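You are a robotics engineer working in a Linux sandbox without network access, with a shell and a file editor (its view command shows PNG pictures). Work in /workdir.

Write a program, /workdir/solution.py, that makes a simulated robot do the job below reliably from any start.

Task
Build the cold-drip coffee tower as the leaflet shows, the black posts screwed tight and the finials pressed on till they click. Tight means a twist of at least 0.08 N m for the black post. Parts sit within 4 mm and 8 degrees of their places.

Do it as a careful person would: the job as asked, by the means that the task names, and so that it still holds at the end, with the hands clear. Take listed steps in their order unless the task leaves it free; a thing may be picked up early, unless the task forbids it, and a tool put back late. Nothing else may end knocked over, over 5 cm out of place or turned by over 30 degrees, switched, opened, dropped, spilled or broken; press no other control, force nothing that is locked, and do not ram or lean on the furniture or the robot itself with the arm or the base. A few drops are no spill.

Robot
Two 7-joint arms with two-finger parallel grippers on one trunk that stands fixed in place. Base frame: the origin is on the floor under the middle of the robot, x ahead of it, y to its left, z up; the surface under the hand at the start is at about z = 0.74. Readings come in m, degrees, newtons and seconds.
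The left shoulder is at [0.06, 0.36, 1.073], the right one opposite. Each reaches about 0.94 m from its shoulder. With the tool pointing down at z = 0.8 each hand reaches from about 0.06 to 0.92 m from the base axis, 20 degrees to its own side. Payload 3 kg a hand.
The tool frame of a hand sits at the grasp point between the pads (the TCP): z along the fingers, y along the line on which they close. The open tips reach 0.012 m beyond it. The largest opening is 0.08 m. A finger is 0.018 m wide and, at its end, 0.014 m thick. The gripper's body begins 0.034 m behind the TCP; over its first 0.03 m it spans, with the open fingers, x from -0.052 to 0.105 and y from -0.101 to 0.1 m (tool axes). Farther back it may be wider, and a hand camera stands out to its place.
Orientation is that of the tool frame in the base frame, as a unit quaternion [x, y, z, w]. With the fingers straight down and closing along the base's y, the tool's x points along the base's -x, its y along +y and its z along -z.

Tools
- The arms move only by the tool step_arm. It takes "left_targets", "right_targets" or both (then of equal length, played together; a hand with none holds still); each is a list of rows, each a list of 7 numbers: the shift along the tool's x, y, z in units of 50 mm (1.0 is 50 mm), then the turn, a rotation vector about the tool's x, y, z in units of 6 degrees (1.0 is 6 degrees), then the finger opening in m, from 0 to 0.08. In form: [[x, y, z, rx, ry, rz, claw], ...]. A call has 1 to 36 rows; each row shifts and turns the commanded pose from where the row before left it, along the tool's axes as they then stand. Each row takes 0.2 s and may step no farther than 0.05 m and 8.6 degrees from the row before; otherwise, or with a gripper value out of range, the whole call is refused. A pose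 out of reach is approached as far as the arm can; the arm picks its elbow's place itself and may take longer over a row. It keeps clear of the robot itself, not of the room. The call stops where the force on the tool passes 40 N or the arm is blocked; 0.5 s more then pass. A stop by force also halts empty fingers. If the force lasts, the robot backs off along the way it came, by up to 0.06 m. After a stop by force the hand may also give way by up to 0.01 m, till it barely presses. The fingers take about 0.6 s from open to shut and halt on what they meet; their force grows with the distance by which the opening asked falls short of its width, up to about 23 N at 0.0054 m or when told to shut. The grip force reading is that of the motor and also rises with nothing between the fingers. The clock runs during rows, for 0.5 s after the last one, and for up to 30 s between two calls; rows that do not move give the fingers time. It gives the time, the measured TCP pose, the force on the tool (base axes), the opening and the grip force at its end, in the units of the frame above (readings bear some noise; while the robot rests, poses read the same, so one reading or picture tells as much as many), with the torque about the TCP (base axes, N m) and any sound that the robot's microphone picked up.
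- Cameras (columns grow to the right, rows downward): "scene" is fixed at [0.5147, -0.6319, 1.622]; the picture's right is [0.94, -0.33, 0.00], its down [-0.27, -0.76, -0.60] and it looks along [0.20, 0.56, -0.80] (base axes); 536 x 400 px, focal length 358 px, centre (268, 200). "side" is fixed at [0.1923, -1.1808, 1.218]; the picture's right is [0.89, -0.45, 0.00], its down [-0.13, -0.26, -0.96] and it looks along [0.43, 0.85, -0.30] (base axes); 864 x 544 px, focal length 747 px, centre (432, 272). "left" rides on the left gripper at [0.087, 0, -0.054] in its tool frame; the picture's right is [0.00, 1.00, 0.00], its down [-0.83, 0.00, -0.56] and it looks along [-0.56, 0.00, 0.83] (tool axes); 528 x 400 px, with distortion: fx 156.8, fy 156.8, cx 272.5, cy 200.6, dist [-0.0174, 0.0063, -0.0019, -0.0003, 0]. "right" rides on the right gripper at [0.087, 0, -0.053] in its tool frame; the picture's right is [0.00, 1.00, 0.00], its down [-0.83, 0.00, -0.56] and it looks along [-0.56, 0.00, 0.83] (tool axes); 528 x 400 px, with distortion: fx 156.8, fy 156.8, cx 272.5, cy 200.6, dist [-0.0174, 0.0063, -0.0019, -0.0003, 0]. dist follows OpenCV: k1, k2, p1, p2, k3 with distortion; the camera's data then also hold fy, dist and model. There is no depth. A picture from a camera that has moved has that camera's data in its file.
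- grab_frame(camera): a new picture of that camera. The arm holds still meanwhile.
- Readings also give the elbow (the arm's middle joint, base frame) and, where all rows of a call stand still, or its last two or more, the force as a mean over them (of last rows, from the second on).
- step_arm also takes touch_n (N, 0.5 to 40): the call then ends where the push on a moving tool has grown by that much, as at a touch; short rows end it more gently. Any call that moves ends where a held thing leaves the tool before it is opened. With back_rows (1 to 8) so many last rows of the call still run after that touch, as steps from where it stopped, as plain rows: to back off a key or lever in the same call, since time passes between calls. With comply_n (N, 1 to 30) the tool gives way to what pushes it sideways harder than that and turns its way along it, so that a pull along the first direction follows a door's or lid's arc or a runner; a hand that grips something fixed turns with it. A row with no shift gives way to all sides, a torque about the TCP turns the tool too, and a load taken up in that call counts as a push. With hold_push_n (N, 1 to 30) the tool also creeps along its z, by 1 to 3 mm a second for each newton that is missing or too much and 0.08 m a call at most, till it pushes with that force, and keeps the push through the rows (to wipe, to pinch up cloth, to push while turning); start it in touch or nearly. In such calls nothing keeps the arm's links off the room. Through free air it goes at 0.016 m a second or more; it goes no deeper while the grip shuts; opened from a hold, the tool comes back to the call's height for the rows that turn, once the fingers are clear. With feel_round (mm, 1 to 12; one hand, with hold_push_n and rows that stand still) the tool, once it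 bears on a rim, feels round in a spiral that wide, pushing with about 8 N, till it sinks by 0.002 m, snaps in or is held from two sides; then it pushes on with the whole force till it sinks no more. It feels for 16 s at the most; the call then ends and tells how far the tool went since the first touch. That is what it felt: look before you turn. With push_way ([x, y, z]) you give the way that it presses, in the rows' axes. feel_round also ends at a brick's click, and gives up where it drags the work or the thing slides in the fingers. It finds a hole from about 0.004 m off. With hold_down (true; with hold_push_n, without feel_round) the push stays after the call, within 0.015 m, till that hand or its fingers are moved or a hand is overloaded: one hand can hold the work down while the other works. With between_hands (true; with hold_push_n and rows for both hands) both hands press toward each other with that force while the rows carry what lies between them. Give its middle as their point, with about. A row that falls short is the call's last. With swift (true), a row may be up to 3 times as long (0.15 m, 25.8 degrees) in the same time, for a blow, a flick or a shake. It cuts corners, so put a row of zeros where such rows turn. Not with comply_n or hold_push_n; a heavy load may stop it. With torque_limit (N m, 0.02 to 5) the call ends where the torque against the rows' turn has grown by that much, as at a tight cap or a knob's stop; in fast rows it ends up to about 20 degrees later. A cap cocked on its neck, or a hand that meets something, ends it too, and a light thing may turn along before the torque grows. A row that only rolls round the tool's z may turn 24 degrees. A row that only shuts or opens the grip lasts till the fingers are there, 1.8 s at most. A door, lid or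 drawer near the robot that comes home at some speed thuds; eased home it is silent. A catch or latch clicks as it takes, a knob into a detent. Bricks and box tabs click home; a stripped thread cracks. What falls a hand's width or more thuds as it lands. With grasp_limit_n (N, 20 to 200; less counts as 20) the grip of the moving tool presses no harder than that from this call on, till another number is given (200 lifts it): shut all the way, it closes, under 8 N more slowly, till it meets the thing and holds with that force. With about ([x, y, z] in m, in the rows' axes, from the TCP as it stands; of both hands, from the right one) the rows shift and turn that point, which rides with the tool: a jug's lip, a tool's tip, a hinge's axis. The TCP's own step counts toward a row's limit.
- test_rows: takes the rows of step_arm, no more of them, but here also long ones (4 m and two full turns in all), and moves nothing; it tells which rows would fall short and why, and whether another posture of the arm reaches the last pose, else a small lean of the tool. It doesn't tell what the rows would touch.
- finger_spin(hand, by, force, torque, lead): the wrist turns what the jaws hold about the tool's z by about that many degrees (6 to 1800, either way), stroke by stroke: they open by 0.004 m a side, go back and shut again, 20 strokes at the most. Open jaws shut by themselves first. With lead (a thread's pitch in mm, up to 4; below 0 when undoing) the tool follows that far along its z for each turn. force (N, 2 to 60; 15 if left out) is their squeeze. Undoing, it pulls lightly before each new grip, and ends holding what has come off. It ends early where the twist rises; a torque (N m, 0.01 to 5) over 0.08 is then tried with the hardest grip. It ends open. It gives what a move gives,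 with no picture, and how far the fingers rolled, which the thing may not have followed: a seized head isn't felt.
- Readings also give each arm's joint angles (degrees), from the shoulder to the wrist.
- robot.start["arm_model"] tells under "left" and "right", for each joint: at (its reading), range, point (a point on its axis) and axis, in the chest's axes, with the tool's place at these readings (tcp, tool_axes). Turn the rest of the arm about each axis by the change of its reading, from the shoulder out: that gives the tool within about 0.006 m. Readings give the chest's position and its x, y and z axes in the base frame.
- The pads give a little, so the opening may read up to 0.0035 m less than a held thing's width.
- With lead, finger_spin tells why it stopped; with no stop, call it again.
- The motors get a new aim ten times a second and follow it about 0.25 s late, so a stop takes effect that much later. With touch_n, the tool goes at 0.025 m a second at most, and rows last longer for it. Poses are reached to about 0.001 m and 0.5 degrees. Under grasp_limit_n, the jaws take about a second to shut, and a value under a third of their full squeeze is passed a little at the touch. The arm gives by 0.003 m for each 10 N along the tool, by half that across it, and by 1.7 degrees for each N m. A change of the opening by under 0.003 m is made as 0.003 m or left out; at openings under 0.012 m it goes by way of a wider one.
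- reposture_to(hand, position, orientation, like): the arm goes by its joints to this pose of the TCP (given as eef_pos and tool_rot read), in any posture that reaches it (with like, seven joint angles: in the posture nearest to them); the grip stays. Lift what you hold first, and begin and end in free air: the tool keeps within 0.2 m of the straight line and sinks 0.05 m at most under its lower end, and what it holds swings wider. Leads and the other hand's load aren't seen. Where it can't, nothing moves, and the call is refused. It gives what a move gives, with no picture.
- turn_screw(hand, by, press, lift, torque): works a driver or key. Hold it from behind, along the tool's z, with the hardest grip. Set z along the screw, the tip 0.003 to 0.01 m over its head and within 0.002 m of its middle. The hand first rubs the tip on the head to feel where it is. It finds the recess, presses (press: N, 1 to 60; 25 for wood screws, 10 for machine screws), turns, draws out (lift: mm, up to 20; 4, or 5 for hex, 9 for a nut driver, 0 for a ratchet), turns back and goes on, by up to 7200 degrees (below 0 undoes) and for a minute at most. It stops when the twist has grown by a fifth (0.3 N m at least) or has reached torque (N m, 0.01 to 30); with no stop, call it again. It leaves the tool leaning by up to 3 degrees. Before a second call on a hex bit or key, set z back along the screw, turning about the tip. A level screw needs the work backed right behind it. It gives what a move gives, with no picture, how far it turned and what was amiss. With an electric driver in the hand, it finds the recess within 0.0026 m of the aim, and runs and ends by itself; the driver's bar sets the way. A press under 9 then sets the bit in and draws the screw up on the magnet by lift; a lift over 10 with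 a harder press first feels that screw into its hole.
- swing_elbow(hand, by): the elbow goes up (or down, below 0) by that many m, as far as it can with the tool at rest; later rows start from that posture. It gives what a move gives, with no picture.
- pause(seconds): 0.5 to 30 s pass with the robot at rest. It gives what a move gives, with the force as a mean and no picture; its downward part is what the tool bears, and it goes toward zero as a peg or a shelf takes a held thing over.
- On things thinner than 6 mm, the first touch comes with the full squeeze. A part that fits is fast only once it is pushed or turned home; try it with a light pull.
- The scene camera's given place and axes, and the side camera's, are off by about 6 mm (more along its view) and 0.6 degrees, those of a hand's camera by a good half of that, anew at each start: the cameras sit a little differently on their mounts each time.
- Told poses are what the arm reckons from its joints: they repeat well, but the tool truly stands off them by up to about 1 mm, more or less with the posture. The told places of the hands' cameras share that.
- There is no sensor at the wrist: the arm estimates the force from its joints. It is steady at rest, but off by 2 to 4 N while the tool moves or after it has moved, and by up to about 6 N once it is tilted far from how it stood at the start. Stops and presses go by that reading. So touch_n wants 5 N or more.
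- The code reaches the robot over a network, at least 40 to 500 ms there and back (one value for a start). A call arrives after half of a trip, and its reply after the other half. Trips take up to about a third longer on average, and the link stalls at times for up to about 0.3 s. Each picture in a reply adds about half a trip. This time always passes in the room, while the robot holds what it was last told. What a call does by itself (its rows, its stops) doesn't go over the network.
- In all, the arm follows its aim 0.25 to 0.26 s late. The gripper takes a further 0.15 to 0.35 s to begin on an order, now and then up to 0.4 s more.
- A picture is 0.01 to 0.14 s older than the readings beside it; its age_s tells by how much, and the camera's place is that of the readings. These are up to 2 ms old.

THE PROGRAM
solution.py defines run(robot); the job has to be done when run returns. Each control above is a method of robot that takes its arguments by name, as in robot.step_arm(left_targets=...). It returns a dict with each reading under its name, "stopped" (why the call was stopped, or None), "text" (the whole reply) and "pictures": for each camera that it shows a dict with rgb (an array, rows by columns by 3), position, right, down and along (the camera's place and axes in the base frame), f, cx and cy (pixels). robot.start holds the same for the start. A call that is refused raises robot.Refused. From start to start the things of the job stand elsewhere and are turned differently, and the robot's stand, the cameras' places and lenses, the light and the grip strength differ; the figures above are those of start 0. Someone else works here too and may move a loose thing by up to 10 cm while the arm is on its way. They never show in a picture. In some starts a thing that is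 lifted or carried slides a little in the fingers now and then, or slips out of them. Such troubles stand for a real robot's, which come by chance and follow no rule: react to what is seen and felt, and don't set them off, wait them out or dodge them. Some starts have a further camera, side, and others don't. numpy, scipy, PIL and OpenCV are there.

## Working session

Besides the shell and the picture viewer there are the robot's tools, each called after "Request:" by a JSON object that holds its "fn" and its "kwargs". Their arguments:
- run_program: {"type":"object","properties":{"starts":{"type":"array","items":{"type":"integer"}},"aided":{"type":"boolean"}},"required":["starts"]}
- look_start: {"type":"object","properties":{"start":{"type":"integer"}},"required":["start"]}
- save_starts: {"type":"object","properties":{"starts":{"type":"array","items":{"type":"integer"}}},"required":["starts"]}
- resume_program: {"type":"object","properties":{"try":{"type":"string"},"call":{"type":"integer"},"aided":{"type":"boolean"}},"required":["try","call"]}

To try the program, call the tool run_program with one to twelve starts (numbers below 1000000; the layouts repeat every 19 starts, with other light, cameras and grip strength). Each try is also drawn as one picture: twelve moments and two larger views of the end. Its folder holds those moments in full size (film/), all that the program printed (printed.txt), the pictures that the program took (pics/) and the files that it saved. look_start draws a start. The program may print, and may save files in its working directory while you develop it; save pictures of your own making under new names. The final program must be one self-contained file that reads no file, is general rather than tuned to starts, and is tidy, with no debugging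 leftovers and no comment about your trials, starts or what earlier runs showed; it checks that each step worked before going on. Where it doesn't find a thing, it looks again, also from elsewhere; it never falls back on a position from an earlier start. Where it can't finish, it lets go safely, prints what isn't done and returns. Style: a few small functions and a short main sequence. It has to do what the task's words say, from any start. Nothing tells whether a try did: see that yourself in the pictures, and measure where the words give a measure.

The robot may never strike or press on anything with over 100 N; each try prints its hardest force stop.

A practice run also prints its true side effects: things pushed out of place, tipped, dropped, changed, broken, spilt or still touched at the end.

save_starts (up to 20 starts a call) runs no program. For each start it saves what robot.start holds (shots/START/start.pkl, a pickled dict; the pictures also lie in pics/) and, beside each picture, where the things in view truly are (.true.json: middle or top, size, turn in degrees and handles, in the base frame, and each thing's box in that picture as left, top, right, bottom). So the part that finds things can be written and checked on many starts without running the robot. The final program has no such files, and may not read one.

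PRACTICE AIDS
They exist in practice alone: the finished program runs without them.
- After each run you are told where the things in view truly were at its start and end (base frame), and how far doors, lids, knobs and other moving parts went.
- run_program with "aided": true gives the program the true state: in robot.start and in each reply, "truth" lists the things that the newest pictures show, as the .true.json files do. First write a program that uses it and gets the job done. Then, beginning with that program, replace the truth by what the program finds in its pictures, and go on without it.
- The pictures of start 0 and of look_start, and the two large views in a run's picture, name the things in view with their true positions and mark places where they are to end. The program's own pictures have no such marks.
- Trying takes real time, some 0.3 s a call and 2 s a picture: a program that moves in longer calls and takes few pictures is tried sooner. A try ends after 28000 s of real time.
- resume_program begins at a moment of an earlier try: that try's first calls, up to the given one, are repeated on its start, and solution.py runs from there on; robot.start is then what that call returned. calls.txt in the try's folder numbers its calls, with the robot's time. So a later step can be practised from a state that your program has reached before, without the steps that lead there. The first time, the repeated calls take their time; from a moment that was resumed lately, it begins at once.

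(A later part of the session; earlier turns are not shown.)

```bash
cd /workdir && cat src/f_plan.py src/zdev.py src/xexp3.py
```

```text
# ---------------------------------------------------------------- planning grips and ways

# height: of the TCP over the part's underside; width: the opening that holds it;
# entry: how far over its seat the part first meets the tower; rest: how far over it it comes to rest.
Grip = namedtuple('Grip', 'height width entry rest', defaults=[0.0])
GRIPS = {
    'base': Grip(0.035, 0.0055, 0.0),
    'black post': Grip(0.100, 0.0151, 0.012, 0.004),
    'carafe': Grip(0.090, 0.0475, 0.004),
    'shelf': Grip(0.0135, 0.0155, 0.024),
    'cup': Grip(0.052, 0.0576, 0.014),
    'filter': Grip(0.051, 0.0119, 0.057),
    'sprinkler': Grip(0.019, 0.0562, 0.006),
    'brass post': Grip(0.080, 0.0151, 0.014),
    'finial': Grip(0.016, 0.0187, 0.009, 0.001),
    'flask': Grip(0.094, 0.0515, 0.014),
    'lid': Grip(0.019, 0.0536, 0.006),
    'needle': Grip(0.1205, 0.0173, 0.107),
}
# Where along its axis a lying part can be gripped, and from what lean a part drops back onto its foot.
LYING_GRIPS = {'black post': (0.090, 0.060, 0.030), 'brass post': (0.070, 0.045, 0.020), 'finial': (0.011,),
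               'carafe': (0.086,), 'cup': (0.050, 0.030), 'flask': (0.095,), 'filter': (0.043,), 'needle': (0.121,)}
RIGHTING = {'finial': 24, 'filter': 28, 'cup': 10}
UPRIGHT_ONLY = ('shelf', 'filter', 'carafe')
PITCHES = (0, -7, -14, -21, -28, -35, -42, -49)
FAIR, BLOCKED = 5.0, 16.0
Plan = namedtuple('Plan', 'cost hand take put')
NO_PLAN = Plan(np.inf, None, None, None)
Room = namedtuple('Room', 'columns back left')


@dataclass(eq=False)
class Part:
    kind: str
    pose: Pose
    move_before: int = None
    moved: bool = False


def columns_of(kind, pose):
    """Upright cylinders (x, y, radius, top) that enclose a part."""
    if kind in THREEFOLD:
        hub, end = ((0.084, 0.020), (0.003, 0.032)) if kind == 'base' else ((0.042, 0.010), (0.015, 0.010))
        return [(*pose.p[:2], hub[0], pose.p[2] + hub[1])] + [
            (*pose.apply(POST_CIRCLE * heading(corner))[:2], end[0], pose.p[2] + end[1]) for corner in CORNERS]
    radii, heights = SHAPES[kind].profile.T
    if standing(pose):
        return [(*pose.p[:2], radius, pose.p[2] + heights[radii >= radius].max()) for radius in set(radii)]
    levels = np.linspace(0, heights[-1], 12)
    return [(x, y, radius, z + radius * math.sin(math.radians(pose.lean)))
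            for (x, y, z), radius in zip(pose.apply(np.outer(levels, UP)), np.interp(levels, heights, radii))]


def holder_columns(things):
    """Cylinders that enclose the rack under the posts and the stand under the needle."""
    posts = [pose.p[:2] for kind, pose in things if kind.endswith('post')]
    return ([(*(a + b) / 2, 0.024, TABLE + RACK) for a, b in itertools.product(posts, posts) if a[0] <= b[0]]
            + [(*pose.p[:2], 0.032, TABLE + RACK) for kind, pose in things if kind == 'needle'])


def top_of(kind, pose):
    return max(column[3] for column in columns_of(kind, pose))


def box_points(xs, ys, z):
    return [(x, y, z) for x in np.linspace(*xs, 2 + int((xs[1] - xs[0]) / 0.008))
            for y in np.linspace(*ys, 2 + int((ys[1] - ys[0]) / 0.008))]


PALM = np.array(box_points((-0.028, 0.020), (-0.101, 0.101), -0.034)
                + box_points((-0.052, -0.036), (-0.101, 0.101), -0.043)
                + box_points((0.028, 0.036), (-0.101, 0.101), -0.043)
                + box_points((0.044, 0.105), (-0.022, 0.022), -0.034)
                + [(x, y, -0.09) for x in (-0.052, 0.036) for y in np.linspace(-0.104, 0.104, 21)])


def finger_points(opening):
    return np.array([(x, side * (opening / 2 + y), z) for x in (-0.009, 0, 0.009) for side in (-1, 1)
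                     for z, thick in ((0.012, 0.014), (-0.004, 0.016), (-0.02, 0.02)) for y in (0, thick)])


def body_of(hand, pose, extra=()):
    """Points and radii that fill the palm, the extra points in the tool's axes, the wrist and the forearm."""
    wrist = hand.wrist(pose)
    back = unit(hand.shoulder + UP * 0.12 - wrist)
    inward = hand.sign * unit(np.cross(back, pose.R[:, 2]))
    along = np.repeat(np.arange(-0.04, 0.4, 0.04), 3)
    bulge = np.interp(along, [-0.04, 0, 0.06, 0.22], [0.01, 0.08, 0.08, 0]) * np.resize([0, 0.5, 1], len(along))
    groups = [(pose.apply(np.vstack([PALM, *extra])), 0.0),
              (pose.apply(np.outer([-0.13, -0.17, -0.21, -0.25], UP)), 0.046),
              (wrist + np.outer(along, back) + np.outer(bulge, inward), 0.053)]
    return np.vstack([points for points, _ in groups]), np.hstack([[r] * len(points) for points, r in groups])


def beside(points, columns):
    """How far each point is to the side of each column."""
    return np.hypot(points[:, :1] - columns[:, 0], points[:, 1:2] - columns[:, 1]) - columns[:, 2]


def clearance(hand, pose, room, opening=None):
    """How near the palm and forearm, and with an opening the fingers, come to anything."""
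    points, radii = body_of(hand, pose, [finger_points(opening)] if opening else [])
    columns = room.columns[room.columns[:, 3] > points[:, 2].min() - 0.05]
    aside, above = beside(points, columns), points[:, 2:] - columns[:, 3]
    things = np.where((aside > 0) & (above > 0), np.hypot(aside, above), np.maximum(aside, above)).min(1, initial=1)
    back = max(room.back, pose.p[0] + 0.03)
    walls = np.minimum(0.88 * (back - points[:, 0]) + 0.47 * (points[:, 2] - TABLE), room.left - points[:, 1])
    return min(np.min(things - radii), np.min(walls - radii) / 8 + 0.012, points[:len(PALM), 2].min() - TABLE)


def awkwardness(hand, tool, room, opening=None):
    """The cost of a tool pose: for passing near things, for a twisted or stretched arm and for having failed."""
    free, spare = clearance(hand, tool, room, opening), hand.spare_reach(tool)
    failures = sum(gap(pose.p, tool.p) < 0.03 and np.trace(pose.R.T @ tool.R) > 2.9 for pose in hand.failed)
    return (50 * max(0, 0.02 - free) + 2500 * max(0, 0.004 - free) + 0.3 * (hand.twist(tool) / 150) ** 2
            + 5 * max(0, 0.04 - spare) + 400 * max(0, 0.009 - spare) + max(0, 15 - hand.bend(tool)) / 10 + 3 * failures)


def holds(part, pitch):
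    """For each way to hold a part: its pose in the tool's axes, and the tool poses that take it so."""
    kind, pose = part.kind, part.pose
    point, yaws = UP * GRIPS[kind].height, range(0, 360, 10)
    if kind == 'shelf':
        point, yaws = point - heading(0) * (Shelf.hub + Shelf.bore) / 2, CORNERS
        tools = [pose @ tool_pose(point, yaw, pitch) for yaw in (90, -90)]
    elif standing(pose):
        tools = [pose @ tool_pose(point, 0, pitch)]
    elif pose.lean > 150:
        tools = [tool_pose(pose.apply(UP * SHAPES[kind].height / 3), pose.yaw, pitch)]
    else:
        yaws = [0]
        tools = [tool_pose(pose.apply(UP * z), pose.yaw + flip, pitch) for z in LYING_GRIPS[kind] for flip in (0, 180)]
    for tool in tools:
        tips = tool.apply(finger_points(0))[:, 2].min()
        held = tool.shifted(UP * max(0, underside(kind, pose) + 0.0015 - tips)).inverse() @ pose
        yield held, [pose @ upright([0, 0, 0], yaw) @ held.inverse() for yaw in yaws]


def best_tool(hand, tools, lift, room, opening=None):
    """The least awkward of these tool poses, and its cost."""
    return min(((awkwardness(hand, tool, room, opening), tool) for tool in tools
                if hand.reaches(tool) and hand.reaches(tool.shifted(UP * lift))),
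               key=lambda option: option[0], default=(np.inf, None))


def above_floor(room, part):
    """The room without what the part lies on."""
    return room._replace(columns=room.columns[room.columns[:, 3] > underside(part.kind, part.pose) + 0.003])


def plan_carry(hand, part, target, room, entry=0.0, pitches=PITCHES):
    """The cheapest way for this hand to take the part and to set it down at the target, if there is one."""
    best, around = NO_PLAN, above_floor(room, part)
    yaws = CORNERS if part.kind == 'shelf' else range(0, 360, 10) if target and standing(target) else [0]
    targets = [Pose(target.p, turn(UP * yaw) @ target.R) for yaw in yaws] if target else []
    for pitch in pitches:
        extra = abs(pitch) / (12 if standing(part.pose) else 50)
        for held, takes in holds(part, pitch) if best.cost > extra else ():
            taking, take = best_tool(hand, takes, 0.03, around, GRIPS[part.kind].width + 0.018)
            if taking + extra < best.cost:
                puts = [pose @ held.inverse() for pose in targets]
                putting, put = best_tool(hand, puts, entry + 0.012, room) if puts else (0, None)
                best = min(best, Plan(taking + putting + extra, hand, take, put), key=lambda plan: plan.cost)
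    return best


def passing_height(hand, pose, columns, margin):
    """The least height of the TCP at which the hand and its load pass over everything here."""
    extra = [finger_points(max(hand.opening, hand.claw))]
    if hand.load:
        extra.append(np.vstack(hulls_of(hand.load.kind, hand.load.pose))[::5])
        if not hand.load.stood:
            extra.append(-UP @ pose.R * (SHAPES[hand.load.kind].height + 0.01))
    points, radii = body_of(hand, pose, extra)
    tops = np.where(beside(points, columns) < radii[:, None] + margin, columns[:, 3], TABLE).max(1)
    return pose.p[2] + np.max(tops + radii + margin - points[:, 2])


def way_over(hand, start, via, goal, columns):
    """Poses from over start, by way of a point, to over the goal. They rise once and sink once, and only as
    far as they must with a load; an empty hand keeps well up."""
    corners = np.array([start.p, via, goal.p])
    marks = np.cumsum([0, gap(start.p, via) + 1e-6, gap(via, goal.p) + 1e-6])
    spin, tilt = hand.swing(start, goal)
    rows = max(marks[-1] / (0.025 if hand.load else 0.04), math.hypot(spin, np.linalg.norm(tilt)) / 7.7)
    poses = [Pose([np.interp(share * marks[-1], marks, axis) for axis in corners.T],
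                  turn(UP * spin * share) @ start.R @ turn(tilt * share))
             for share in np.linspace(0, 1, math.ceil(rows) + 1)]
    heights = np.r_[start.p[2], np.zeros(len(poses) - 2), goal.p[2]]
    for _ in range(2):
        needs = [passing_height(hand, pose, columns, 0.016 if hand.load else 0.022) for pose in poses]
        heights = np.maximum(heights, ndimage.maximum_filter1d(needs, 3 if hand.load else 7))
        heights = np.minimum(np.maximum.accumulate(heights), np.maximum.accumulate(heights[::-1])[::-1])
        poses = [hand.drawn_in(Pose(at_height(pose.p, z), pose.R)) for pose, z in zip(poses, heights)]
    return poses


def low_way(hand, start, goal, room, front):
    """The way for a load that keeps it lowest, with little detour."""
    vias = [start.p + reach * heading(angle) for reach in (0.07, 0.14) for angle in range(0, 360, 24)]
    vias = [via for via in vias if via[0] > min(front + 0.07, start.p[0]) and via[0] < room.back - 0.05
            and via[1] < max(room.left - 0.11, start.p[1]) and 0.33 < gap(via, hand.shoulder) < 0.78]
    ways = [way_over(hand, start, via, goal, room.columns) for via in [(start.p + goal.p) / 2] + vias]
    return min(ways, key=lambda way: sum(gap(a.p, b.p) * (b.p[2] - start.p[2] + 0.05) for a, b in zip(way, way[1:])))


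def distances(points, start, end):
    """The horizontal distances of points from the stretch between start and end."""
    way, offsets = (end - start)[:2], points[:, :2] - start[:2]
    share = np.clip(offsets @ way / (way @ way + 1e-12), 0, 1)
    return np.linalg.norm(offsets - np.outer(share, way), axis=1)


# ================================================================ development harness
import sys, pickle, time, traceback
np.set_printoptions(precision=1, suppress=True, linewidth=200)
NAME={'tower base':'base','three-armed shelf':'shelf','brass finial':'finial','ceramic filter':'filter','sprinkler plate':'sprinkler','flask lid':'lid','drip needle':'needle','small carafe':'carafe','grounds cup':'cup','water flask':'flask','black post':'black post','brass post':'brass post'}
REC={'pics':[],'fits':[],'truth':[],'states':{},'arms':[]}
class Proxy:
    def __init__(s,r): s.r=r; s.start=r.start; s.Refused=r.Refused; s.n=0; s.truth=r.start.get('truth',[]); s.clock=0
    def __getattr__(s,name):
        def call(**kw):
            rep=getattr(s.r,name)(**kw); s.n+=1; s.clock=rep.get('clock',s.clock)
            if 'truth' in rep: s.truth=rep['truth'] if isinstance(rep['truth'],list) else rep['truth'].get('things',[])
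            if name=='grab_frame':
                s.clock=s.clock
                REC['pics'].append(dict(rep['pictures'][kw['camera']],rgb=cv2.imencode('.png',np.asarray(rep['pictures'][kw['camera']]['rgb']))[1],call=s.n,side=kw['camera'],truth=s.truth)); rep['pictures'][kw['camera']]['no']=len(REC['pics'])-1
            else:
                REC['arms'].append((s.n,s.clock,name,*[np.r_[rep[a+'_eef_pos'],rep[a+'_tool_rot'],rep[a+'_elbow'],rep[a+'_joint angles'],rep[a+'_force'],rep[a+'_ft_torque'],rep[a+'_opening'],rep[a+'_grip_force']] for a in('left','right')]))
                extra={k:v for k,v in rep.items() if not k.startswith(('left','right','chest')) and k not in('text','clock','pictures','truth','stopped','taken')}
                why=rep['stopped']
                if why and 'as much as was asked' in why: why='T'
                if why or extra: print('   #%d %.0fs'%(s.n,s.clock),name,(why or '')[:150],extra)
            return rep
        return call
def tpose(t):
    p=np.array([*t['centre'][:2],t['foot_top_z'][0]]); k=NAME[t['name']]
    if k=='shelf': p-=0.016*heading(t['yaw']+90)
    return upright(p,t['yaw']+90)
def vs_truth(kind,pose):
    c=[t for t in PX.truth if NAME.get(t['name'])==kind]
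    if not c: return ''
    t=min(c,key=lambda t:np.linalg.norm(t['centre']-middle(kind,pose))); q=tpose(t)
    if t['tilt']>5 or pose.lean>5:
        e=middle(kind,pose)-t['centre']
        return 'miderr %s lean %.0f true %s'%(e*1e3,pose.lean,t['tilt']) if np.linalg.norm(e)<.06 else 'lean %.0f'%pose.lean
    if np.linalg.norm(q.p-pose.p)>0.04: return ''
    return 'err %s tilt %s'%((pose.p-q.p)*1e3,t['tilt'])+(' yaw %.1f'%wrap(pose.yaw-q.yaw,120) if kind in('base','shelf') else '')
_view=View.__init__
def _vinit(s,picture,camera,tool,opening):
    _view(s,picture,camera,tool,opening); REC['pics'][picture['no']].update(tool=(tool.p,tool.R),open=opening,camera=(camera.p,camera.R))
View.__init__=_vinit
def note(tag,kind,*a):
    h='#%d %.0fs %s %s'%(PX.n,PX.clock,tag,kind)
    if a and isinstance(a[0],Fit):
        d=a[1].inverse()@a[0].pose; REC['fits'].append((len(REC['pics'])-1,tag,kind,(a[1].p,a[1].R),(a[0].pose.p,a[0].pose.R),a[0].support))
        print(h,'pic',len(REC['pics'])-1,'sup %.2f'%a[0].support,'moved',(a[0].pose.p-a[1].p)*1e3,turn_of(d.R),vs_truth(kind,a[2] if len(a)>2 else a[0].pose))
    elif a and isinstance(a[0],Hand):
        hd=a[0]; print(h,'f',hd.force,'open %.1f'%(hd.opening*1e3),'height %.1f'%(a[1]*1e3))
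    elif a and isinstance(a[0],Plan):
        p=a[0]; print('=====',h,'cost %.2f'%p.cost,p.hand and p.hand.side,*(('take',p.take.p*1e3,'yaw %.0f pitch %.0f'%(p.take.yaw,180-p.take.lean),'put',p.put.p*1e3,'yaw %.0f pitch %.0f'%(p.put.yaw,180-p.put.lean)) if p.take and p.put else ()))
    elif a and isinstance(a[0],Bench):
        b=a[0]; REC['states']['survey']=dict(edges=b.edges,parts=[(p.kind,p.pose.p,p.pose.R) for p in [b.base]+b.parts]); print(h,np.array(b.edges)*1e3,[(hd.mount.p*1e3,turn_of(hd.mount.R),hd.offset*1e3) for hd in (b.left,b.right)])
        for p in [b.base]+b.parts: print('     ',p.kind,p.pose.p*1e3,'%.0f'%p.pose.yaw,vs_truth(p.kind,p.pose))
    else: print(h,*a)
_run=run
def run(robot):
    global PX
    out=sys.stdout; sys.stdout=open('log.txt','w',buffering=1); PX=Proxy(robot); t0=time.time()
    try: _run(PX)
    except Exception: traceback.print_exc(file=sys.stdout); print('FAILED',traceback.format_exc().split('\n')[-2][:150],file=out)
    finally:
        print('wall %.0f sim %.0f calls %d'%(time.time()-t0,PX.clock,PX.n))
        import resource; print('peak MB',resource.getrusage(0).ru_maxrss//1024)
        pickle.dump(REC,open('rec.pkl','wb')); sys.stdout=out
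_install=install
def install(bench,number):
    REC['states'][number,PX.n]=dict(edges=bench.edges,walls=bench.walls,holders=bench.holders,built=len(bench.built),parts=[(p.kind,p.pose.p,p.pose.R) for p in [bench.base]+bench.parts])
    try: return _install(bench,number)
    except Stuck:
        REC['states']['stuck']=dict(edges=bench.edges,walls=bench.walls,holders=bench.holders,built=len(bench.built),parts=[(p.kind,p.pose.p,p.pose.R) for p in [bench.base]+bench.parts]); raise

# ---- drop injection
import random, os
_seed=int(os.getcwd().split('start')[-1]) if 'start' in os.getcwd() else 0
_rng=random.Random(_seed)
_menu=[['carafe','needle','lid'],['cup','flask','finial'],['filter','brass post','needle'],['black post','sprinkler','flask'],['carafe','filter','shelf'],['cup','black post','needle']]
DROPS=list(_menu[_seed%6]); REC['drops']=[]
_move=Hand.move
def _dmove(s,*stations,step=0.045,**o):
    if s.load and len(stations)>3 and s.load.kind in DROPS and s.load.stood:
        DROPS.remove(s.load.kind); k=_rng.randint(1,max(1,int(len(stations)*.6)))
        _move(s,*stations[:k],step=step)
        s.claw=GRIPS[s.load.kind].width+0.008; r=s.pose.inverse()@stations[min(k+1,len(stations)-1)]; d=r.p/max(1,np.linalg.norm(r.p)/.03)/.05/3
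        s.read(s.robot.step_arm(**{s.side+'_targets':[[*map(float,d),0,0,0,s.claw]]*3}))
        print('DROP',s.load.kind,'row',k,'of',len(stations),'at',s.pose.p*1e3,'height %.0f'%((underside(s.load.kind,s.pose@s.load.pose)-TABLE)*1e3))
        s.grip(0); return 'dropped'
    return _move(s,*stations,step=step,**o)
Hand.move=_dmove
```

```bash
cd /workdir && sed -n 1,380p src/g_job.py
```

```text
# ---------------------------------------------------------------- the bench

def seats(kind, z, corners=False):
    return [(kind, pose) for _, pose in on_corners(None, z * MM)] if corners else [(kind, Pose(UP * z * MM))]


STEPS = (seats('black post', 20, True) + seats('carafe', 20) + seats('shelf', 124) + seats('cup', 120)
         + seats('filter', 123) + seats('sprinkler', 174) + seats('brass post', 134, True) + seats('shelf', 220)
         + seats('finial', 231, True) + seats('flask', 216) + seats('lid', 306) + seats('needle', 215))
LEFT_HANDED = ('black post', 'brass post', 'shelf')
AREA = (0.3, -0.8), (1.04, 0.62)


def tower_of(steps):
    return Group(SHAPES['base'].members + [(SHAPES[kind], seat) for kind, seat in steps])


class Bench:
    """The two hands, the parts on the table and the tower."""

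    def __init__(self, robot):
        self.robot = robot
        self.hands = self.left, self.right = Hand(robot, 'left'), Hand(robot, 'right')
        self.parts, self.built, self.holders, self.lost = [], [], [], []
        self.base = self.edges = self.walls = None

    def hand_for(self, kind):
        return self.left if kind in LEFT_HANDED else self.right

    def of_kind(self, kind):
        return [part for part in self.parts if part.kind == kind]

    def things(self, without=(), built=None):
        """The kind and the pose of every part whose place is known."""
        return ([(part.kind, part.pose) for part in self.parts + [self.base] if part not in without]
                + [(kind, self.base.pose @ seat) for kind, seat in (self.built if built is None else built)])

    def room(self, without=(), built=None):
        columns = [column for thing in self.things(without, built) for column in columns_of(*thing)]
        return Room(np.array(columns + self.holders), *self.walls)

    def lose(self, part, why):
        """Notes that a part has to be looked for, and breaks the step off."""
        self.parts = [other for other in self.parts if other is not part]
        self.lost.append((part.kind, part.pose.p))
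        raise Trouble(f'the {part.kind} {why}')


def park(bench, hand):
    if gap(hand.pose.p, hand.rest.p) > 0.01:
        travel(bench, hand, hand.rest)
        if abs(hand.joints[2]) > 12:
            hand.straighten()


def travel(bench, hand, goal):
    """Goes up, across and down to the goal, with the other hand out of the way."""
    if goal is not hand.rest:
        if abs(hand.joints[2]) > 35 and not hand.load:
            park(bench, hand)
        park(bench, bench.left if hand is bench.right else bench.right)
    if hand.load:
        way = low_way(hand, hand.pose.shifted(UP * 0.03), goal, bench.room(), bench.edges[0])
        hand.move(hand.pose.shifted(UP * 0.03), step=0.015)
        hand.check_load()
        hand.go(*way, goal, step=0.03)
        hand.check_load()
    else:
        columns = bench.room().columns if bench.base else np.array([[0, 0, 9, TABLE + 0.22]])
        hand.go(*way_over(hand, hand.pose, (hand.pose.p + goal.p) / 2, goal, columns), goal)


# ---------------------------------------------------------------- finding the parts

def told_offset(views):
    """By how much the told places of a camera are shifted, level, against those of its tool."""
    axes = np.vstack([np.c_[view.tool.R, np.eye(3)[:, :2]] for view in views])
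    apart = np.hstack([view.picture['position'] - view.tool.p for view in views])
    return np.r_[np.linalg.lstsq(axes, apart, rcond=None)[0][3:], 0]


def calibrate(bench, hand, kind, pose, earlier):
    """Finds how the hand's camera sits on its mount, from looks at one part from several sides.
    Gives the earlier views and the new ones, all set right."""
    views = []
    for twist, z in ((75, 1.0), (75, 0.91), (-5, 0.91), (-85, 0.91), (-165, 0.91)):
        high = hand.drawn_in(hand.facing(at_height(pose.p, 1.0), twist))
        hand.go(Pose(at_height(high.p, z), high.R)) if views else travel(bench, hand, high)
        views.append(hand.look())
    hand.offset = told_offset(earlier + views)
    for view in views:
        view.camera = hand.camera(view.picture)
    result = fit(SHAPES[kind], measure(kind, pose.p, views, 0.012).pose, views, [0.005, 0.005, 0.0003, 0, 0, 3],
                 (8, 6, 4, 3, 2, 2, 2), camera_play=[0.003, 0.003, 0.004, 0.5, 0.5, 0.5])
    note('calib', kind, result, pose)
    if result.support < 0.45:
        raise Trouble(f'the {hand.side} camera does not show the {kind} clearly')
    hand.mount = hand.mount @ result.camera
    for view in earlier + views:
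        view.camera = hand.camera(view.picture)
    return earlier + views


def sweep(bench, hand, kind, stations):
    """Views from the stations (x, y, yaw), and from beside them till a part of this kind is found, on which the
    hand's camera is then calibrated."""
    views = []
    for inward, z in ((0, 1.0), (0.08, 1.04), (0.16, 0.98)):
        for x, y, yaw in stations:
            travel(bench, hand, hand.drawn_in(tool_pose([x, y - hand.sign * inward, z], yaw)))
            views.append(hand.look())
        chart = Map(views, *AREA)
        bench.edges = bench.edges or chart.table_edges()
        for pose in search(chart, kind, 1, [], bench.edges):
            return calibrate(bench, hand, kind, pose, views)
    raise Stuck(f'no {kind} is to be seen')


def survey(bench):
    """Looks the table over and finds the parts."""
    views = sweep(bench, bench.right, 'base', ((0.53, -0.52, 0), (0.76, -0.52, 60), (0.76, -0.3, 120),
                                               (0.53, -0.3, 0), (0.53, -0.08, 0), (0.74, -0.08, 120)))
    views += sweep(bench, bench.left, 'shelf', ((0.53, 0.36, 0), (0.76, 0.38, -90), (0.76, 0.14, -120), (0.53, 0.12, 0)))
    chart, things, missing = Map(views, *AREA), [], []
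    for kind, count in COUNTS.items():
        found = search(chart, kind, count, things, bench.edges)
        things += [(kind, pose) for pose in found]
        missing += [kind] * (count - len(found))
    if 'base' in missing:
        raise Trouble('the base is not to be seen')
    bench.base, *bench.parts = [Part(*thing) for thing in things]
    bench.holders = holder_columns(things)
    bench.walls = bench.edges[0] + 0.45, max(pose.p[1] for _, pose in things) + 0.11
    bench.lost = [(kind, bench.base.pose.p) for kind in missing]


def look_round(bench, point, height, count):
    """Views of a point from several sides, from this height or as near to it as there is room."""
    hand = min(bench.hands, key=lambda hand: gap(hand.shoulder, point))
    hand.claw, room, views = OPEN, bench.room(), []
    for sector in sorted(np.array_split(np.arange(-170, 91, 20), count),
                         key=lambda sector: sector[0] * (-1 if hand.twist(hand.pose) > -40 else 1)):
        options = []
        for twist, back in itertools.product(sector, (0, 0.04, 0.08, 0.12)):
            pose = hand.drawn_in(hand.facing(at_height(point, height), twist) @ Pose([back, 0, 0]))
            pose = Pose(at_height(pose.p, max(height, passing_height(hand, pose, room.columns, 0.022))), pose.R)
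            pose = hand.drawn_in(pose)
            eye = pose.apply([0.087, 0, -0.054])
            options.append((awkwardness(hand, pose, room) / 30 + np.linalg.norm(eye - point)
                            + abs(twist - sector.mean()) / 2000, pose))
        travel(bench, hand, min(options, key=lambda option: option[0])[1])
        views.append(hand.look())
    return views


def find_tower(bench, near):
    """Finds the base, with what stands on it, after it has been moved."""
    views = look_round(bench, near, max(0.92, bench.room().columns[:, 3].max() + 0.03), 2)
    if bench.built:
        poses = [upright(near, bench.base.pose.yaw + yaw) for yaw in range(-60, 60, 6)]
    else:
        poses = search(Map(views, near - 0.25, near + 0.25), 'base', 1, [], bench.edges) or [bench.base.pose]
    result = locate(tower_of(bench.built), poses, grid(0.12 * bool(bench.built), 0.003), views, [0.003, 0.003, 0, 0, 0, 3])
    note('found', 'base', result, bench.base.pose)
    if result.support < CLEARLY:
        raise Trouble('the base is not to be seen')
    bench.base.pose = result.pose
    for part in bench.parts:
        part.move_before = None


def on_tower(bench, number, views, reach):
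    """The best fit for a step's part on or about its seat."""
    kind, seat = STEPS[number]
    shape = Group([(SHAPES[kind], seat)], tower_of(STEPS[:number]).members)
    shifts = np.vstack([grid(reach, 0.002) + UP * z for z in np.arange(0, min(GRIPS[kind].entry, 0.024) + MM, 0.003)])
    play = [0.002, 0.002, 0.001, 0, 0, 0]
    result = likelier(fit(shape, bench.base.pose, views, play), locate(shape, [bench.base.pose], shifts, views, play))
    return result._replace(pose=result.pose @ seat)


def find_part(bench, kind, near):
    """Looks for a part round a place, and then all over the table."""
    stations = [np.array([bench.edges[0] + x, y, TABLE]) for x in (0.1, 0.32) for y in np.arange(-0.55, 0.4, 0.23)]
    for centre in [at_height(near, TABLE)] + sorted(stations, key=lambda station: gap(station, near)):
        views = look_round(bench, centre, 0.96, 3)
        if kind == STEPS[len(bench.built)][0] != 'filter' and gap(centre, bench.base.pose.p) < 0.1:
            result = on_tower(bench, len(bench.built), views, 0.025)
            if result.support > 0.5:
                return bench.parts.append(Part(kind, result.pose))
        masked = [copy.deepcopy(view) for view in views]
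        for view, (other, pose) in itertools.product(masked, bench.things()):
            if other not in THREEFOLD or kind in ('lid', 'shelf') or pose.p[2] > TABLE + 0.05:
                view.cover(hulls_of(other, pose))
        chart = Map(masked, centre - 0.25, centre + 0.25)
        for guess in search_fallen(chart, kind, bench.things(), bench.edges, views)[:2]:
            note('guess', kind, guess, guess.pose)
            if guess.support > FAINTLY:
                place = middle(kind, guess.pose)
                close = look_round(bench, place, top_of(kind, guess.pose) + 0.07, 2)
                result = any_pose(kind, place, close, 0.024 if kind in RACKED else 0.012,
                                  (-12, -6, 0, 6, 12) if kind in RACKED else (0,))
                note('found', kind, result, guess.pose)
                if result.support > CLEARLY:
                    return bench.parts.append(Part(kind, settled(kind, result.pose)))
    raise Stuck(f'the {kind} is not to be found')


# ---------------------------------------------------------------- taking and setting down

def look_at(hand, kind, pose, reach):
    """Fits a part that rests near this pose."""
    spins = (0,) if standing(pose) else (-8, -4, 0, 4, 8)
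    pivot = Pose(middle(kind, pose))
    poses = [upright(pivot.p, spin) @ pivot.inverse() @ pose for spin in spins]
    play = [0.003, 0.003, 0, 0, 0, 3 * (kind in THREEFOLD or not standing(pose))]
    return locate(shape_of(kind, pose), poses, grid(reach, reach / 10), [hand.look()], play)


def take(bench, part, plan):
    """Looks at a part from close by and grips it."""
    hand, width = plan.hand, GRIPS[part.kind].width
    over = UP * (top_of(part.kind, part.pose) - plan.take.p[2])
    hand.claw = OPEN
    travel(bench, hand, hand.drawn_in(plan.take.shifted(over + UP * 0.035)))
    result = look_at(hand, part.kind, part.pose, 0.015)
    note('take', part.kind, result, part.pose)
    if result.support < FAINTLY:
        bench.lose(part, 'is not where it was')
    tool, part.pose = result.pose @ part.pose.inverse() @ plan.take, result.pose
    hand.claw = min(OPEN, width + (0.012 if part.kind == 'base' else 0.018))
    hand.go(tool.shifted(over + UP * 0.019))
    if not hand.move(tool, step=0.005, touch_n=10) or hand.pose.p[2] < tool.p[2] + 0.002:
        hand.grip(0)
    if abs(hand.opening - width) > 0.003:
        hand.failed.append(tool)
        hand.grip(width + 0.018)
        hand.move(tool.shifted(over + UP * 0.025), step=0.02)
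        bench.lose(part, 'has not come between the fingers')


def carry(bench, part, plan, lift):
    """Takes a part to a little over where the plan puts it."""
    hand, centred = plan.hand, plan.take.inverse() @ part.pose
    take(bench, part, plan)
    held = hand.pose.inverse() @ part.pose
    held.p[1] = centred.p[1]
    hand.load = Load(part.kind, held, held, hand.pose, standing(part.pose))
    bench.parts.remove(part)
    travel(bench, hand, hand.drawn_in(plan.put.shifted(UP * lift + 0.012 * heading(plan.put.yaw))))


def look_at_load(hand):
    """Measures how far the held part has slid or swung, and gives the view with it masked out."""
    load, view = hand.load, hand.look()
    shape, pivot = (SHAPES if load.stood else FALLEN)[load.kind], upright(hand.pose.p, hand.pose.yaw)
    play = [0.0005 if load.stood else 0.002, 0.0007, 0.002, 0.3, 0.7 if load.stood else 2, load.kind == 'shelf']
    poses = [pivot @ leaning([0, 0, 0], 0, swing) @ pivot.inverse() @ hand.pose @ load.gripped
             for swing in ((0,) if load.stood else range(-45, 46, 3))]
    still = fit(shape, hand.pose @ load.pose, [view], play, pivot=pivot)
    slid = locate(shape, poses, np.outer(np.arange(-0.014, 0.0011, MM), UP), [view], play, pivot)
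    result = likelier(still, slid)
    note('held', load.kind, result, hand.pose @ load.pose)
    if result.support > FAINTLY:
        load.pose = hand.pose.inverse() @ result.pose
    view.cover(hulls_of(load.kind, hand.pose @ load.pose))
    return view


def tool_for(hand, target):
    """The tool pose nearest to the present one that sets the held part down at the target."""
    held = hand.pose @ hand.load.pose
    if hand.load.kind == 'shelf':
        return upright(target.p, held.yaw - wrap(held.yaw - target.yaw, 120)) @ hand.load.pose.inverse()
    righting = Rotation.align_vectors([target.R[:, 2]], [held.R[:, 2]])[0].as_matrix()
    return Pose(target.p, righting @ held.R) @ hand.load.pose.inverse()


def lower(hand, tool, entry):
    """Feels its way down from entry over the tool pose, and tells how far over it the hand stopped."""
    hand.go(tool.shifted(UP * (entry + 0.005)), step=0.02)
    hand.move(tool.shifted(-UP * 0.005), step=0.0025, touch_n=8)
    hand.check_load()
    return hand.pose.p[2] - tool.p[2]


def let_go(hand):
    load, hand.load = hand.load, None
    hand.grip(GRIPS[load.kind].width + (0.005 if load.kind == 'filter' else 0.012))
    hand.rise(max(0, top_of(load.kind, hand.pose @ load.pose) - hand.pose.p[2]) + 0.035)


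def put_back(bench, hand):
    """Returns what the hand still holds to where it was taken. Either way it has to be looked for."""
    taken = hand.load.taken
    hand.grip(0)
    if hand.opening > 0.003:
        if gap(hand.pose.p, taken.p) > 0.003:
            travel(bench, hand, taken.shifted(UP * 0.035))
        hand.move(taken.shifted(-UP * 0.002), step=0.004, touch_n=8)
    bench.lost.append((hand.load.kind, hand.pose.p))
    let_go(hand)


# ---------------------------------------------------------------- making room

def table_spots(bench, part, radius, step):
    """Spots on the table, within reach of the part's hand, with this much room to the table's edges."""
    (front, right, _), shoulder = bench.edges, bench.hand_for(part.kind).shoulder
    spots = at_height(middle(part.kind, part.pose), TABLE) + grid(0.6, step)
    (x, y, _), span = spots.T, distances(spots, shoulder, shoulder)
    return spots[(front + radius + 0.01 < x) & (x < front + 0.42 - radius) & (right + 0.04 < y - radius)
                 & (y + radius < bench.walls[1] - 0.1) & (0.35 < span) & (span < 0.77)]


def best_few(places):
    """The cheapest of the places (cost, pose) that lie well apart."""
    few = []
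    for cost, pose in sorted(places, key=lambda place: place[0]):
        if len(few) < 6 and all(gap(pose.p, other.p) > 0.05 for _, other in few):
            few.append((cost, pose))
    return few


def standing_places(bench, part, keep_clear):
    """Poses from which a part's hand can later take it straight from above, with their costs."""
    radius, shoulder = SHAPES[part.kind].radius, bench.hand_for(part.kind).shoulder
    spots = table_spots(bench, part, radius, 0.02)
    free = beside(spots, bench.room([part]).columns).min(1) - radius
    tower = keep_clear[1] if keep_clear else bench.base.pose.p
    shadow = np.array([distances(tower[None], shoulder, spot)[0] for spot in spots])
    costs = (distances(spots, part.pose.p, part.pose.p) + 10 * (0.06 - free).clip(0) + 20 * (0.19 - shadow).clip(0)
             + 2 * (distances(spots, shoulder, shoulder) - 0.65).clip(0)
             + 10 * (bench.edges[0] + radius + 0.05 - spots[:, 0]).clip(0))
    usable = free > 0.01
    if keep_clear:
        usable &= distances(spots, *keep_clear) > DISC.radius + 0.018 + radius
    lean = 0 if standing(part.pose) else RIGHTING.get(part.kind, 0)
    return best_few((cost, leaning(spot + UP * radius * math.sin(math.radians(lean)), part.pose.yaw, lean))
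                    for cost, spot in zip(costs[usable], spots[usable]))


def lying_places(bench, part):
    """Poses in which a part could lie so that its hand can take it slantwise by its top end, with their costs."""
    kind, hand, room, places = part.kind, bench.hand_for(part.kind), bench.room([part]), []
    lean = 115 if part.pose.lean > 150 else LYING[kind]
    level, spots = resting(kind, np.zeros(3), 0, lean), table_spots(bench, part, SHAPES[kind].height / 2, 0.03)
    _, (slantwise,) = next(holds(Part(kind, resting(kind, np.zeros(3), 0, LYING[kind])), PITCHES[-1]))
    for spot, yaw in itertools.product(spots[beside(spots, room.columns).min(1) > 0.02], range(0, 360, 30)):
        pose, tool = upright(spot, yaw) @ level, upright(spot, yaw) @ slantwise
        if hand.reaches(tool) and gap(spot, part.pose.p) < 0.45:
            outline = np.array(columns_of(kind, pose))
            free = np.min(beside(outline, room.columns) - outline[:, 2:3])
            if free > 0.008:
                places.append((awkwardness(hand, tool, room, GRIPS[kind].width + 0.018) + 3 * gap(spot, part.pose.p)
                               + 20 * max(0, 0.03 - free), pose))
    return best_few(places)


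def move_aside(bench, part, keep_clear=()):
    """Sets a part down on a better spot, off the stretch keep_clear, and upright if that can be done."""
    room, kind, places = bench.room([part]), part.kind, []
    if kind not in LYING and not standing(part.pose):
        raise Stuck(f'the {kind} lies upside down')
    if kind != 'needle' and part.pose.lean < 150:
        places += standing_places(bench, part, keep_clear)
    if not standing(part.pose):
        detour = 5 + sum(cost for cost, _ in places[:1])
        places += [(detour + cost, pose) for cost, pose in lying_places(bench, part)]
    plans = [(plan_carry(hand, part, target, room), cost) for cost, target in places for hand in bench.hands]
    plan, _ = min(plans, key=lambda entry: entry[0].cost + entry[1], default=(NO_PLAN, 0))
    note('aside', kind, plan)
    if plan.cost > BLOCKED + 5:
        raise Stuck(f'there is no way to move the {kind}')
    hand, target = plan.hand, plan.put @ plan.take.inverse() @ part.pose
    carry(bench, part, plan, 0.02 if standing(part.pose) else 0.04)
    for _ in range(3):
        look_at_load(hand)
```

```bash
cd /workdir && sed -n 380,710p src/g_job.py
```

```text
        look_at_load(hand)
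        tool = tool_for(hand, target)
        if (tool.inverse() @ hand.pose).lean < 3:
            break
        hand.go(hand.drawn_in(tool.shifted(UP * 0.04)))
    height = lower(hand, tool, 0.01)
    note('down', kind, hand, height)
    part.pose = hand.pose @ hand.load.pose
    part.pose = upright(at_height(part.pose.p, TABLE), part.pose.yaw) if standing(target) else part.pose
    bench.parts.append(part)
    let_go(hand)
    if abs(height) > 0.005 or target.lean > LYING.get(kind, 0) + 5:
        bench.lose(part, 'has to be looked at anew')


def within_reach(bench):
    """Whether the left hand can screw on all posts, and the right hand fill the tower."""
    studs = [bench.base.pose.apply(POST_CIRCLE * heading(corner)) for corner in CORNERS]
    return (max(gap(stud, bench.left.shoulder) for stud in studs) < 0.795
            and gap(bench.base.pose.p, bench.right.shoulder) < 0.78)


def in_the_way(bench, site):
    """The parts that the base would meet on its way to the site."""
    def meets(part):
        columns = np.array(columns_of(part.kind, part.pose) + [(*part.pose.p[:2], 0.03, 0)] * (part.kind in RACKED))
        return np.min(distances(columns, bench.base.pose.p, site) - columns[:, 2]) < DISC.radius + 0.015
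    return list(filter(meets, bench.parts))


def choose_site(bench):
    """The nearest place for the base within both hands' reach, with few and movable things in the way."""
    here = bench.base.pose.p

    def cost(site):
        return (gap(site, here) + 0.01 * sum(gap(part.pose.p, site) < 0.15 for part in bench.parts)
                + sum(9 if part.kind in RACKED else 0.04 for part in in_the_way(bench, site)))
    sites = [site for site in here + grid(0.24, 0.01) if 0.66 < gap(site, bench.left.shoulder) < 0.725
             and gap(site, bench.right.shoulder) < 0.76 and site[0] > bench.edges[0] + 0.11]
    for site in sorted(sites, key=cost):
        if all(part.kind not in RACKED and standing_places(bench, part, (here, site))
               for part in in_the_way(bench, site)):
            return site
    raise Stuck('there is no room to bring the base within reach')


def slide_base(bench, site):
    """Draws the base to the site by a stud, if possible by one that leads the way."""
    base = bench.base
    shift, room, plans = site - base.pose.p, bench.room([base]), []
    for hand, corner, yaw in itertools.product(bench.hands, CORNERS, range(0, 360, 15)):
        arm = base.pose.R @ heading(corner)
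        ends = [tool_pose(base.pose.p + POST_CIRCLE * arm + UP * GRIPS['base'].height + way, yaw) for way in (0, shift)]
        if all(hand.reaches(end) for end in ends):
            cost = max(awkwardness(hand, ends[0].shifted(share * shift), room) for share in (0, 0.33, 0.67, 1))
            plans.append(Plan(cost + 20 * (np.linalg.norm(shift) - arm @ shift), hand, *ends))
    if not plans:
        raise Stuck('the base is out of reach')
    plan = min(plans, key=lambda plan: plan.cost)
    note('slide', 'base', plan)
    take(bench, base, plan)
    start = plan.hand.pose
    plan.hand.move(start.shifted(shift), step=0.005, touch_n=20)
    note('slid', 'base', plan.hand, 0)
    base.pose = base.pose.shifted(at_height(plan.hand.pose.p - start.p, 0))
    plan.hand.grip(0.018)
    plan.hand.rise(0.04)
    find_tower(bench, base.pose.p)


def bring_base_near(bench):
    for _ in range(8):
        if within_reach(bench):
            return
        site = choose_site(bench)
        blocking = in_the_way(bench, site)
        if blocking:
            tallest = max(blocking, key=lambda part: SHAPES[part.kind].height)
            if not uncover(bench, tallest):
                move_aside(bench, tallest, (bench.base.pose.p, site))
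        else:
            slide_base(bench, site)
    raise Stuck('the base does not get within reach')


def room_at(bench, number, part):
    """What will stand round the part at a later step."""
    done = {kind for kind, _ in STEPS[:number]} - {kind for kind, _ in STEPS[number:]}
    return bench.room([part] + [other for other in bench.parts if other.kind in done], STEPS[:number])


def plan_step(bench, part, number):
    kind, seat = STEPS[number]
    if standing(part.pose):
        pitches = PITCHES[:1 if kind in UPRIGHT_ONLY else 4]
    else:
        pitches = PITCHES if kind == 'needle' else ()
    return plan_carry(bench.hand_for(kind), part, bench.base.pose @ seat, room_at(bench, number, part),
                      GRIPS[kind].entry, pitches)


def assign(bench, kind, now):
    """Which of the like parts serves best for which of the steps to come: (step, part, plan) for each."""
    numbers = [number for number in range(now, len(STEPS)) if STEPS[number][0] == kind]
    plans = {(number, part): plan_step(bench, part, number) for number in numbers for part in bench.of_kind(kind)}
    pairs = min((list(zip(numbers, order)) for order in itertools.permutations(bench.of_kind(kind))),
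                key=lambda pairs: sum(min(plans[pair].cost, 99) * 0.9 ** rank for rank, pair in enumerate(pairs)))
    return [(*pair, plans[pair]) for pair in pairs]


def taking_cost(bench, part, number=None):
    room = bench.room([part]) if number is None else room_at(bench, number, part)
    return min(plan_carry(hand, part, None, room).cost for hand in bench.hands)


def schedule_moves(bench, now):
    """Marks the parts that had better be moved before the growing tower gets in their way."""
    for kind in {part.kind for part in bench.parts if part.move_before is None} - set(RACKED):
        for turn_comes, part, plan in assign(bench, kind, now):
            part.move_before = -1
            if plan.cost > FAIR and standing(part.pose):
                costs = {number: taking_cost(bench, part, number) for number in range(now, turn_comes + 1)}
                least = min(costs.values())
                if least < costs[turn_comes] - 0.5:
                    part.move_before = max(number for number, cost in costs.items() if cost < least + 0.2)


def neighbours_in_the_way(bench, part):
    """The fewest standing parts that have to go before a hand can get at this one."""
    movable = [other for other in bench.parts if other is not part and other.kind != 'needle' and standing(other.pose)]
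    fixed, opening, options = above_floor(bench.room([part] + movable), part), GRIPS[part.kind].width + 0.018, []
    alone = {other: fixed._replace(columns=np.array(columns_of(other.kind, other.pose))) for other in movable}
    for hand, pitch in itertools.product(bench.hands, PITCHES[::2]):
        for tool in (tool for _, takes in holds(part, pitch) for tool in takes[::2]):
            if hand.reaches(tool) and awkwardness(hand, tool, fixed, opening) < FAIR:
                options.append([other for other in movable if clearance(hand, tool, alone[other], opening) < 0.004])
    return min(options, key=len, default=[])


def uncover(bench, part):
    """Moves the neighbours that keep the hands from a part, and tells whether there were any."""
    for count in range(4):
        blocking = neighbours_in_the_way(bench, part) if taking_cost(bench, part) > 9 else []
        if not blocking:
            break
        move_aside(bench, min(blocking, key=lambda other: taking_cost(bench, other)),
                   (part.pose.p, top_end(part.kind, part.pose)))
    return count > 0


def make_ready(bench, number):
    """Moves and rights parts till this step's part can be fetched, and gives the part and the plan for it."""
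    kind = STEPS[number][0]
    if number == 0:
        bring_base_near(bench)
    schedule_moves(bench, number)
    for part in [part for part in bench.parts if part.move_before == number]:
        with contextlib.suppress(Stuck):
            uncover(bench, part)
            move_aside(bench, part)
        part.move_before = -1
    if not bench.of_kind(kind):
        find_part(bench, kind, bench.base.pose.p)
    for _ in range(8):
        _, part, plan = assign(bench, kind, number)[0]
        note('plan', kind, plan)
        if plan.cost < FAIR + 2 * (not standing(part.pose)):
            return part, plan
        if uncover(bench, part):
            continue
        if not standing(part.pose) or not part.moved and kind not in RACKED and taking_cost(bench, part) < plan.cost - 2:
            part.moved = standing(part.pose)
            move_aside(bench, part)
        elif plan.cost < BLOCKED:
            return part, plan
        else:
            break
    raise Stuck(f'there is no safe way to fetch the {kind}')


# ---------------------------------------------------------------- building

SEARCH = np.array([(0, 0), (0, 0), (-1.8, 0), (1.8, 0), (0, 1.8), (0, -1.8), (-3.5, 0), (3.5, 0)]) * MM


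def follow_tower(bench, view):
    """Measures where the tower stands, as this view's hand sees it."""
    result = locate(tower_of(bench.built), [bench.base.pose], grid(0.009, 0.0015), [view], [0.003, 0.003, 0, 0, 0, 3])
    note('tower', 'base', result, bench.base.pose)
    if result.support < 0.3:
        bench.lose(bench.base, 'is not where it was')
    bench.base.pose = result.pose


def seat_part(bench, hand, seat):
    """Lowers the held part onto its seat. Where it catches, looks again and tries a little to each side."""
    grip = GRIPS[hand.load.kind]
    for x, y in SEARCH:
        follow_tower(bench, look_at_load(hand))
        tool = tool_for(hand, bench.base.pose @ seat)
        height = lower(hand, tool.shifted(turn(UP * tool.yaw) @ [x, y, 0]), grip.entry)
        note('down', hand.load.kind, hand, height)
        if height < min((grip.rest + grip.entry) / 2 + 0.0005, grip.rest + 0.004):
            return
        over = tool.shifted(UP * (grip.entry + 0.012))
        hand.go(Pose(at_height(hand.pose.p, over.p[2]), tool.R), over.shifted(0.012 * heading(tool.yaw)), step=0.006)
    raise Trouble(f'the {hand.load.kind} does not go into its place')


def screw_tight(bench, hand, seat):
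    """Turns a post that rests on its stud till the twist rises, with the fingers along it."""
    if hand.pose.lean < 178:
        post = hand.load
        let_go(hand)
        hand.go(tool_pose(seat.apply(UP * 0.15), hand.pose.yaw))
        hand.move(tool_pose(seat.apply(UP * 0.104), hand.pose.yaw), step=0.005, touch_n=10)
        hand.grip(0)
        hand.load = post
    for _ in range(4):
        if 'torque' in str(hand.read(bench.robot.finger_spin(hand=hand.side, by=1800, force=20, torque=0.12, lead=1))):
            return
    let_go(hand)
    raise Stuck('the black post does not get tight')


def check_in_place(bench, hand, number):
    """Looks whether the part just released sits on its seat, from other sides too where there is doubt."""
    kind, seat = STEPS[number]
    for from_here in (True, False)[gap(hand.pose.p, (bench.base.pose @ seat).p) > 0.06:]:
        target = bench.base.pose @ seat
        if from_here:
            hand.grip(OPEN)
        views = [hand.look()] if from_here else look_round(bench, target.p, top_of(kind, target) + 0.05, 2)
        follow_tower(bench, views[-1])
        result = on_tower(bench, number, views, 0.006)
        note('check', kind, result, bench.base.pose @ seat)
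        if result.support > CLEARLY and np.linalg.norm(result.pose.p - bench.base.pose.apply(seat.p)) < 0.004:
            return
    bench.built.pop()
    bench.lose(Part(kind, target), 'is not in its place')


def press_finial(bench, seat):
    """Presses the finial straight down with shut fingertips till it clicks."""
    top, options = (bench.base.pose @ seat).apply(UP * (SHAPES['finial'].height + GRIPS['finial'].rest)), []
    for hand, pitch in itertools.product(bench.hands, PITCHES[:3]):
        tools = [tool_pose(top, yaw, pitch) @ Pose([0, 0, -0.012]) for yaw in range(0, 360, 15)]
        cost, tool = best_tool(hand, tools, 0.02, bench.room())
        options.append((cost + 3 * gap(hand.pose.p, top) + (pitch / 6) ** 2, hand, tool))
    _, hand, tool = min(options, key=lambda option: option[0])
    hand.claw = 0.0
    travel(bench, hand, tool.shifted(UP * 0.02))
    for force in (24, 29, 34):
        hand.go(tool.shifted(UP * 0.005))
        stopped = hand.move(tool.shifted(-UP * 0.028), step=0.0012, touch_n=force)
        note('pressed', hand.heard, hand, hand.pose.p[2] - tool.p[2])
        hand.rise(0.02 if stopped else 0.045)
        if 'snap' in bench.left.heard + bench.right.heard:
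            return
    raise Stuck('the finial does not click')


def install(bench, number):
    """One step of the leaflet. After trouble, a part that is on its seat already stays there."""
    kind, seat = STEPS[number]
    hand = bench.hand_for(kind)
    if len(bench.built) == number:
        carry(bench, *make_ready(bench, number), GRIPS[kind].entry + 0.012)
        bench.left.heard = bench.right.heard = ''
        seat_part(bench, hand, seat)
        if kind == 'black post':
            screw_tight(bench, hand, bench.base.pose @ seat)
        bench.built.append((kind, seat))
        let_go(hand)
    if kind != 'filter':  # It hardly shows in the cup, but has been felt to stand on its floor.
        check_in_place(bench, hand, number)
    if kind == 'finial':
        press_finial(bench, seat)


def free_hands(bench):
    """Returns what the hands hold, and draws empty fingers up and open."""
    for hand in bench.hands:
        if hand.load:
            put_back(bench, hand)
        elif hand.claw < OPEN:
            hand.grip(hand.opening + 0.012)
            hand.rise(0.035)
        hand.claw = OPEN


def persist(bench, action, *arguments):
    """Finds again what has been lost and carries an action out, anew after any trouble."""
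    for attempt in range(8):
        try:
            if attempt:
                free_hands(bench)
            while bench.lost:
                kind, near = bench.lost[0]
                find_tower(bench, near) if kind == 'base' else find_part(bench, kind, near)
                bench.lost.pop(0)
            return action(bench, *arguments)
        except Trouble as trouble:
            print(f'Trying again: {trouble}.')
    raise Stuck('the same step keeps going wrong')


def withdraw(bench):
    try:
        free_hands(bench)
        for hand in bench.hands:
            park(bench, hand)
    except (Trouble, bench.robot.Refused) as trouble:
        print(f'The hands are not clear: {trouble}.')


def run(robot):
    bench = Bench(robot)
    try:
        persist(bench, survey)
        note('survey', '', bench)
        for number in range(len(STEPS)):
            persist(bench, install, number)
    except (Stuck, Trouble, robot.Refused) as reason:
        print(f'Stopped: {reason}. Not done:', ', '.join(kind for kind, _ in STEPS[len(bench.built):]))
    withdraw(bench)
```

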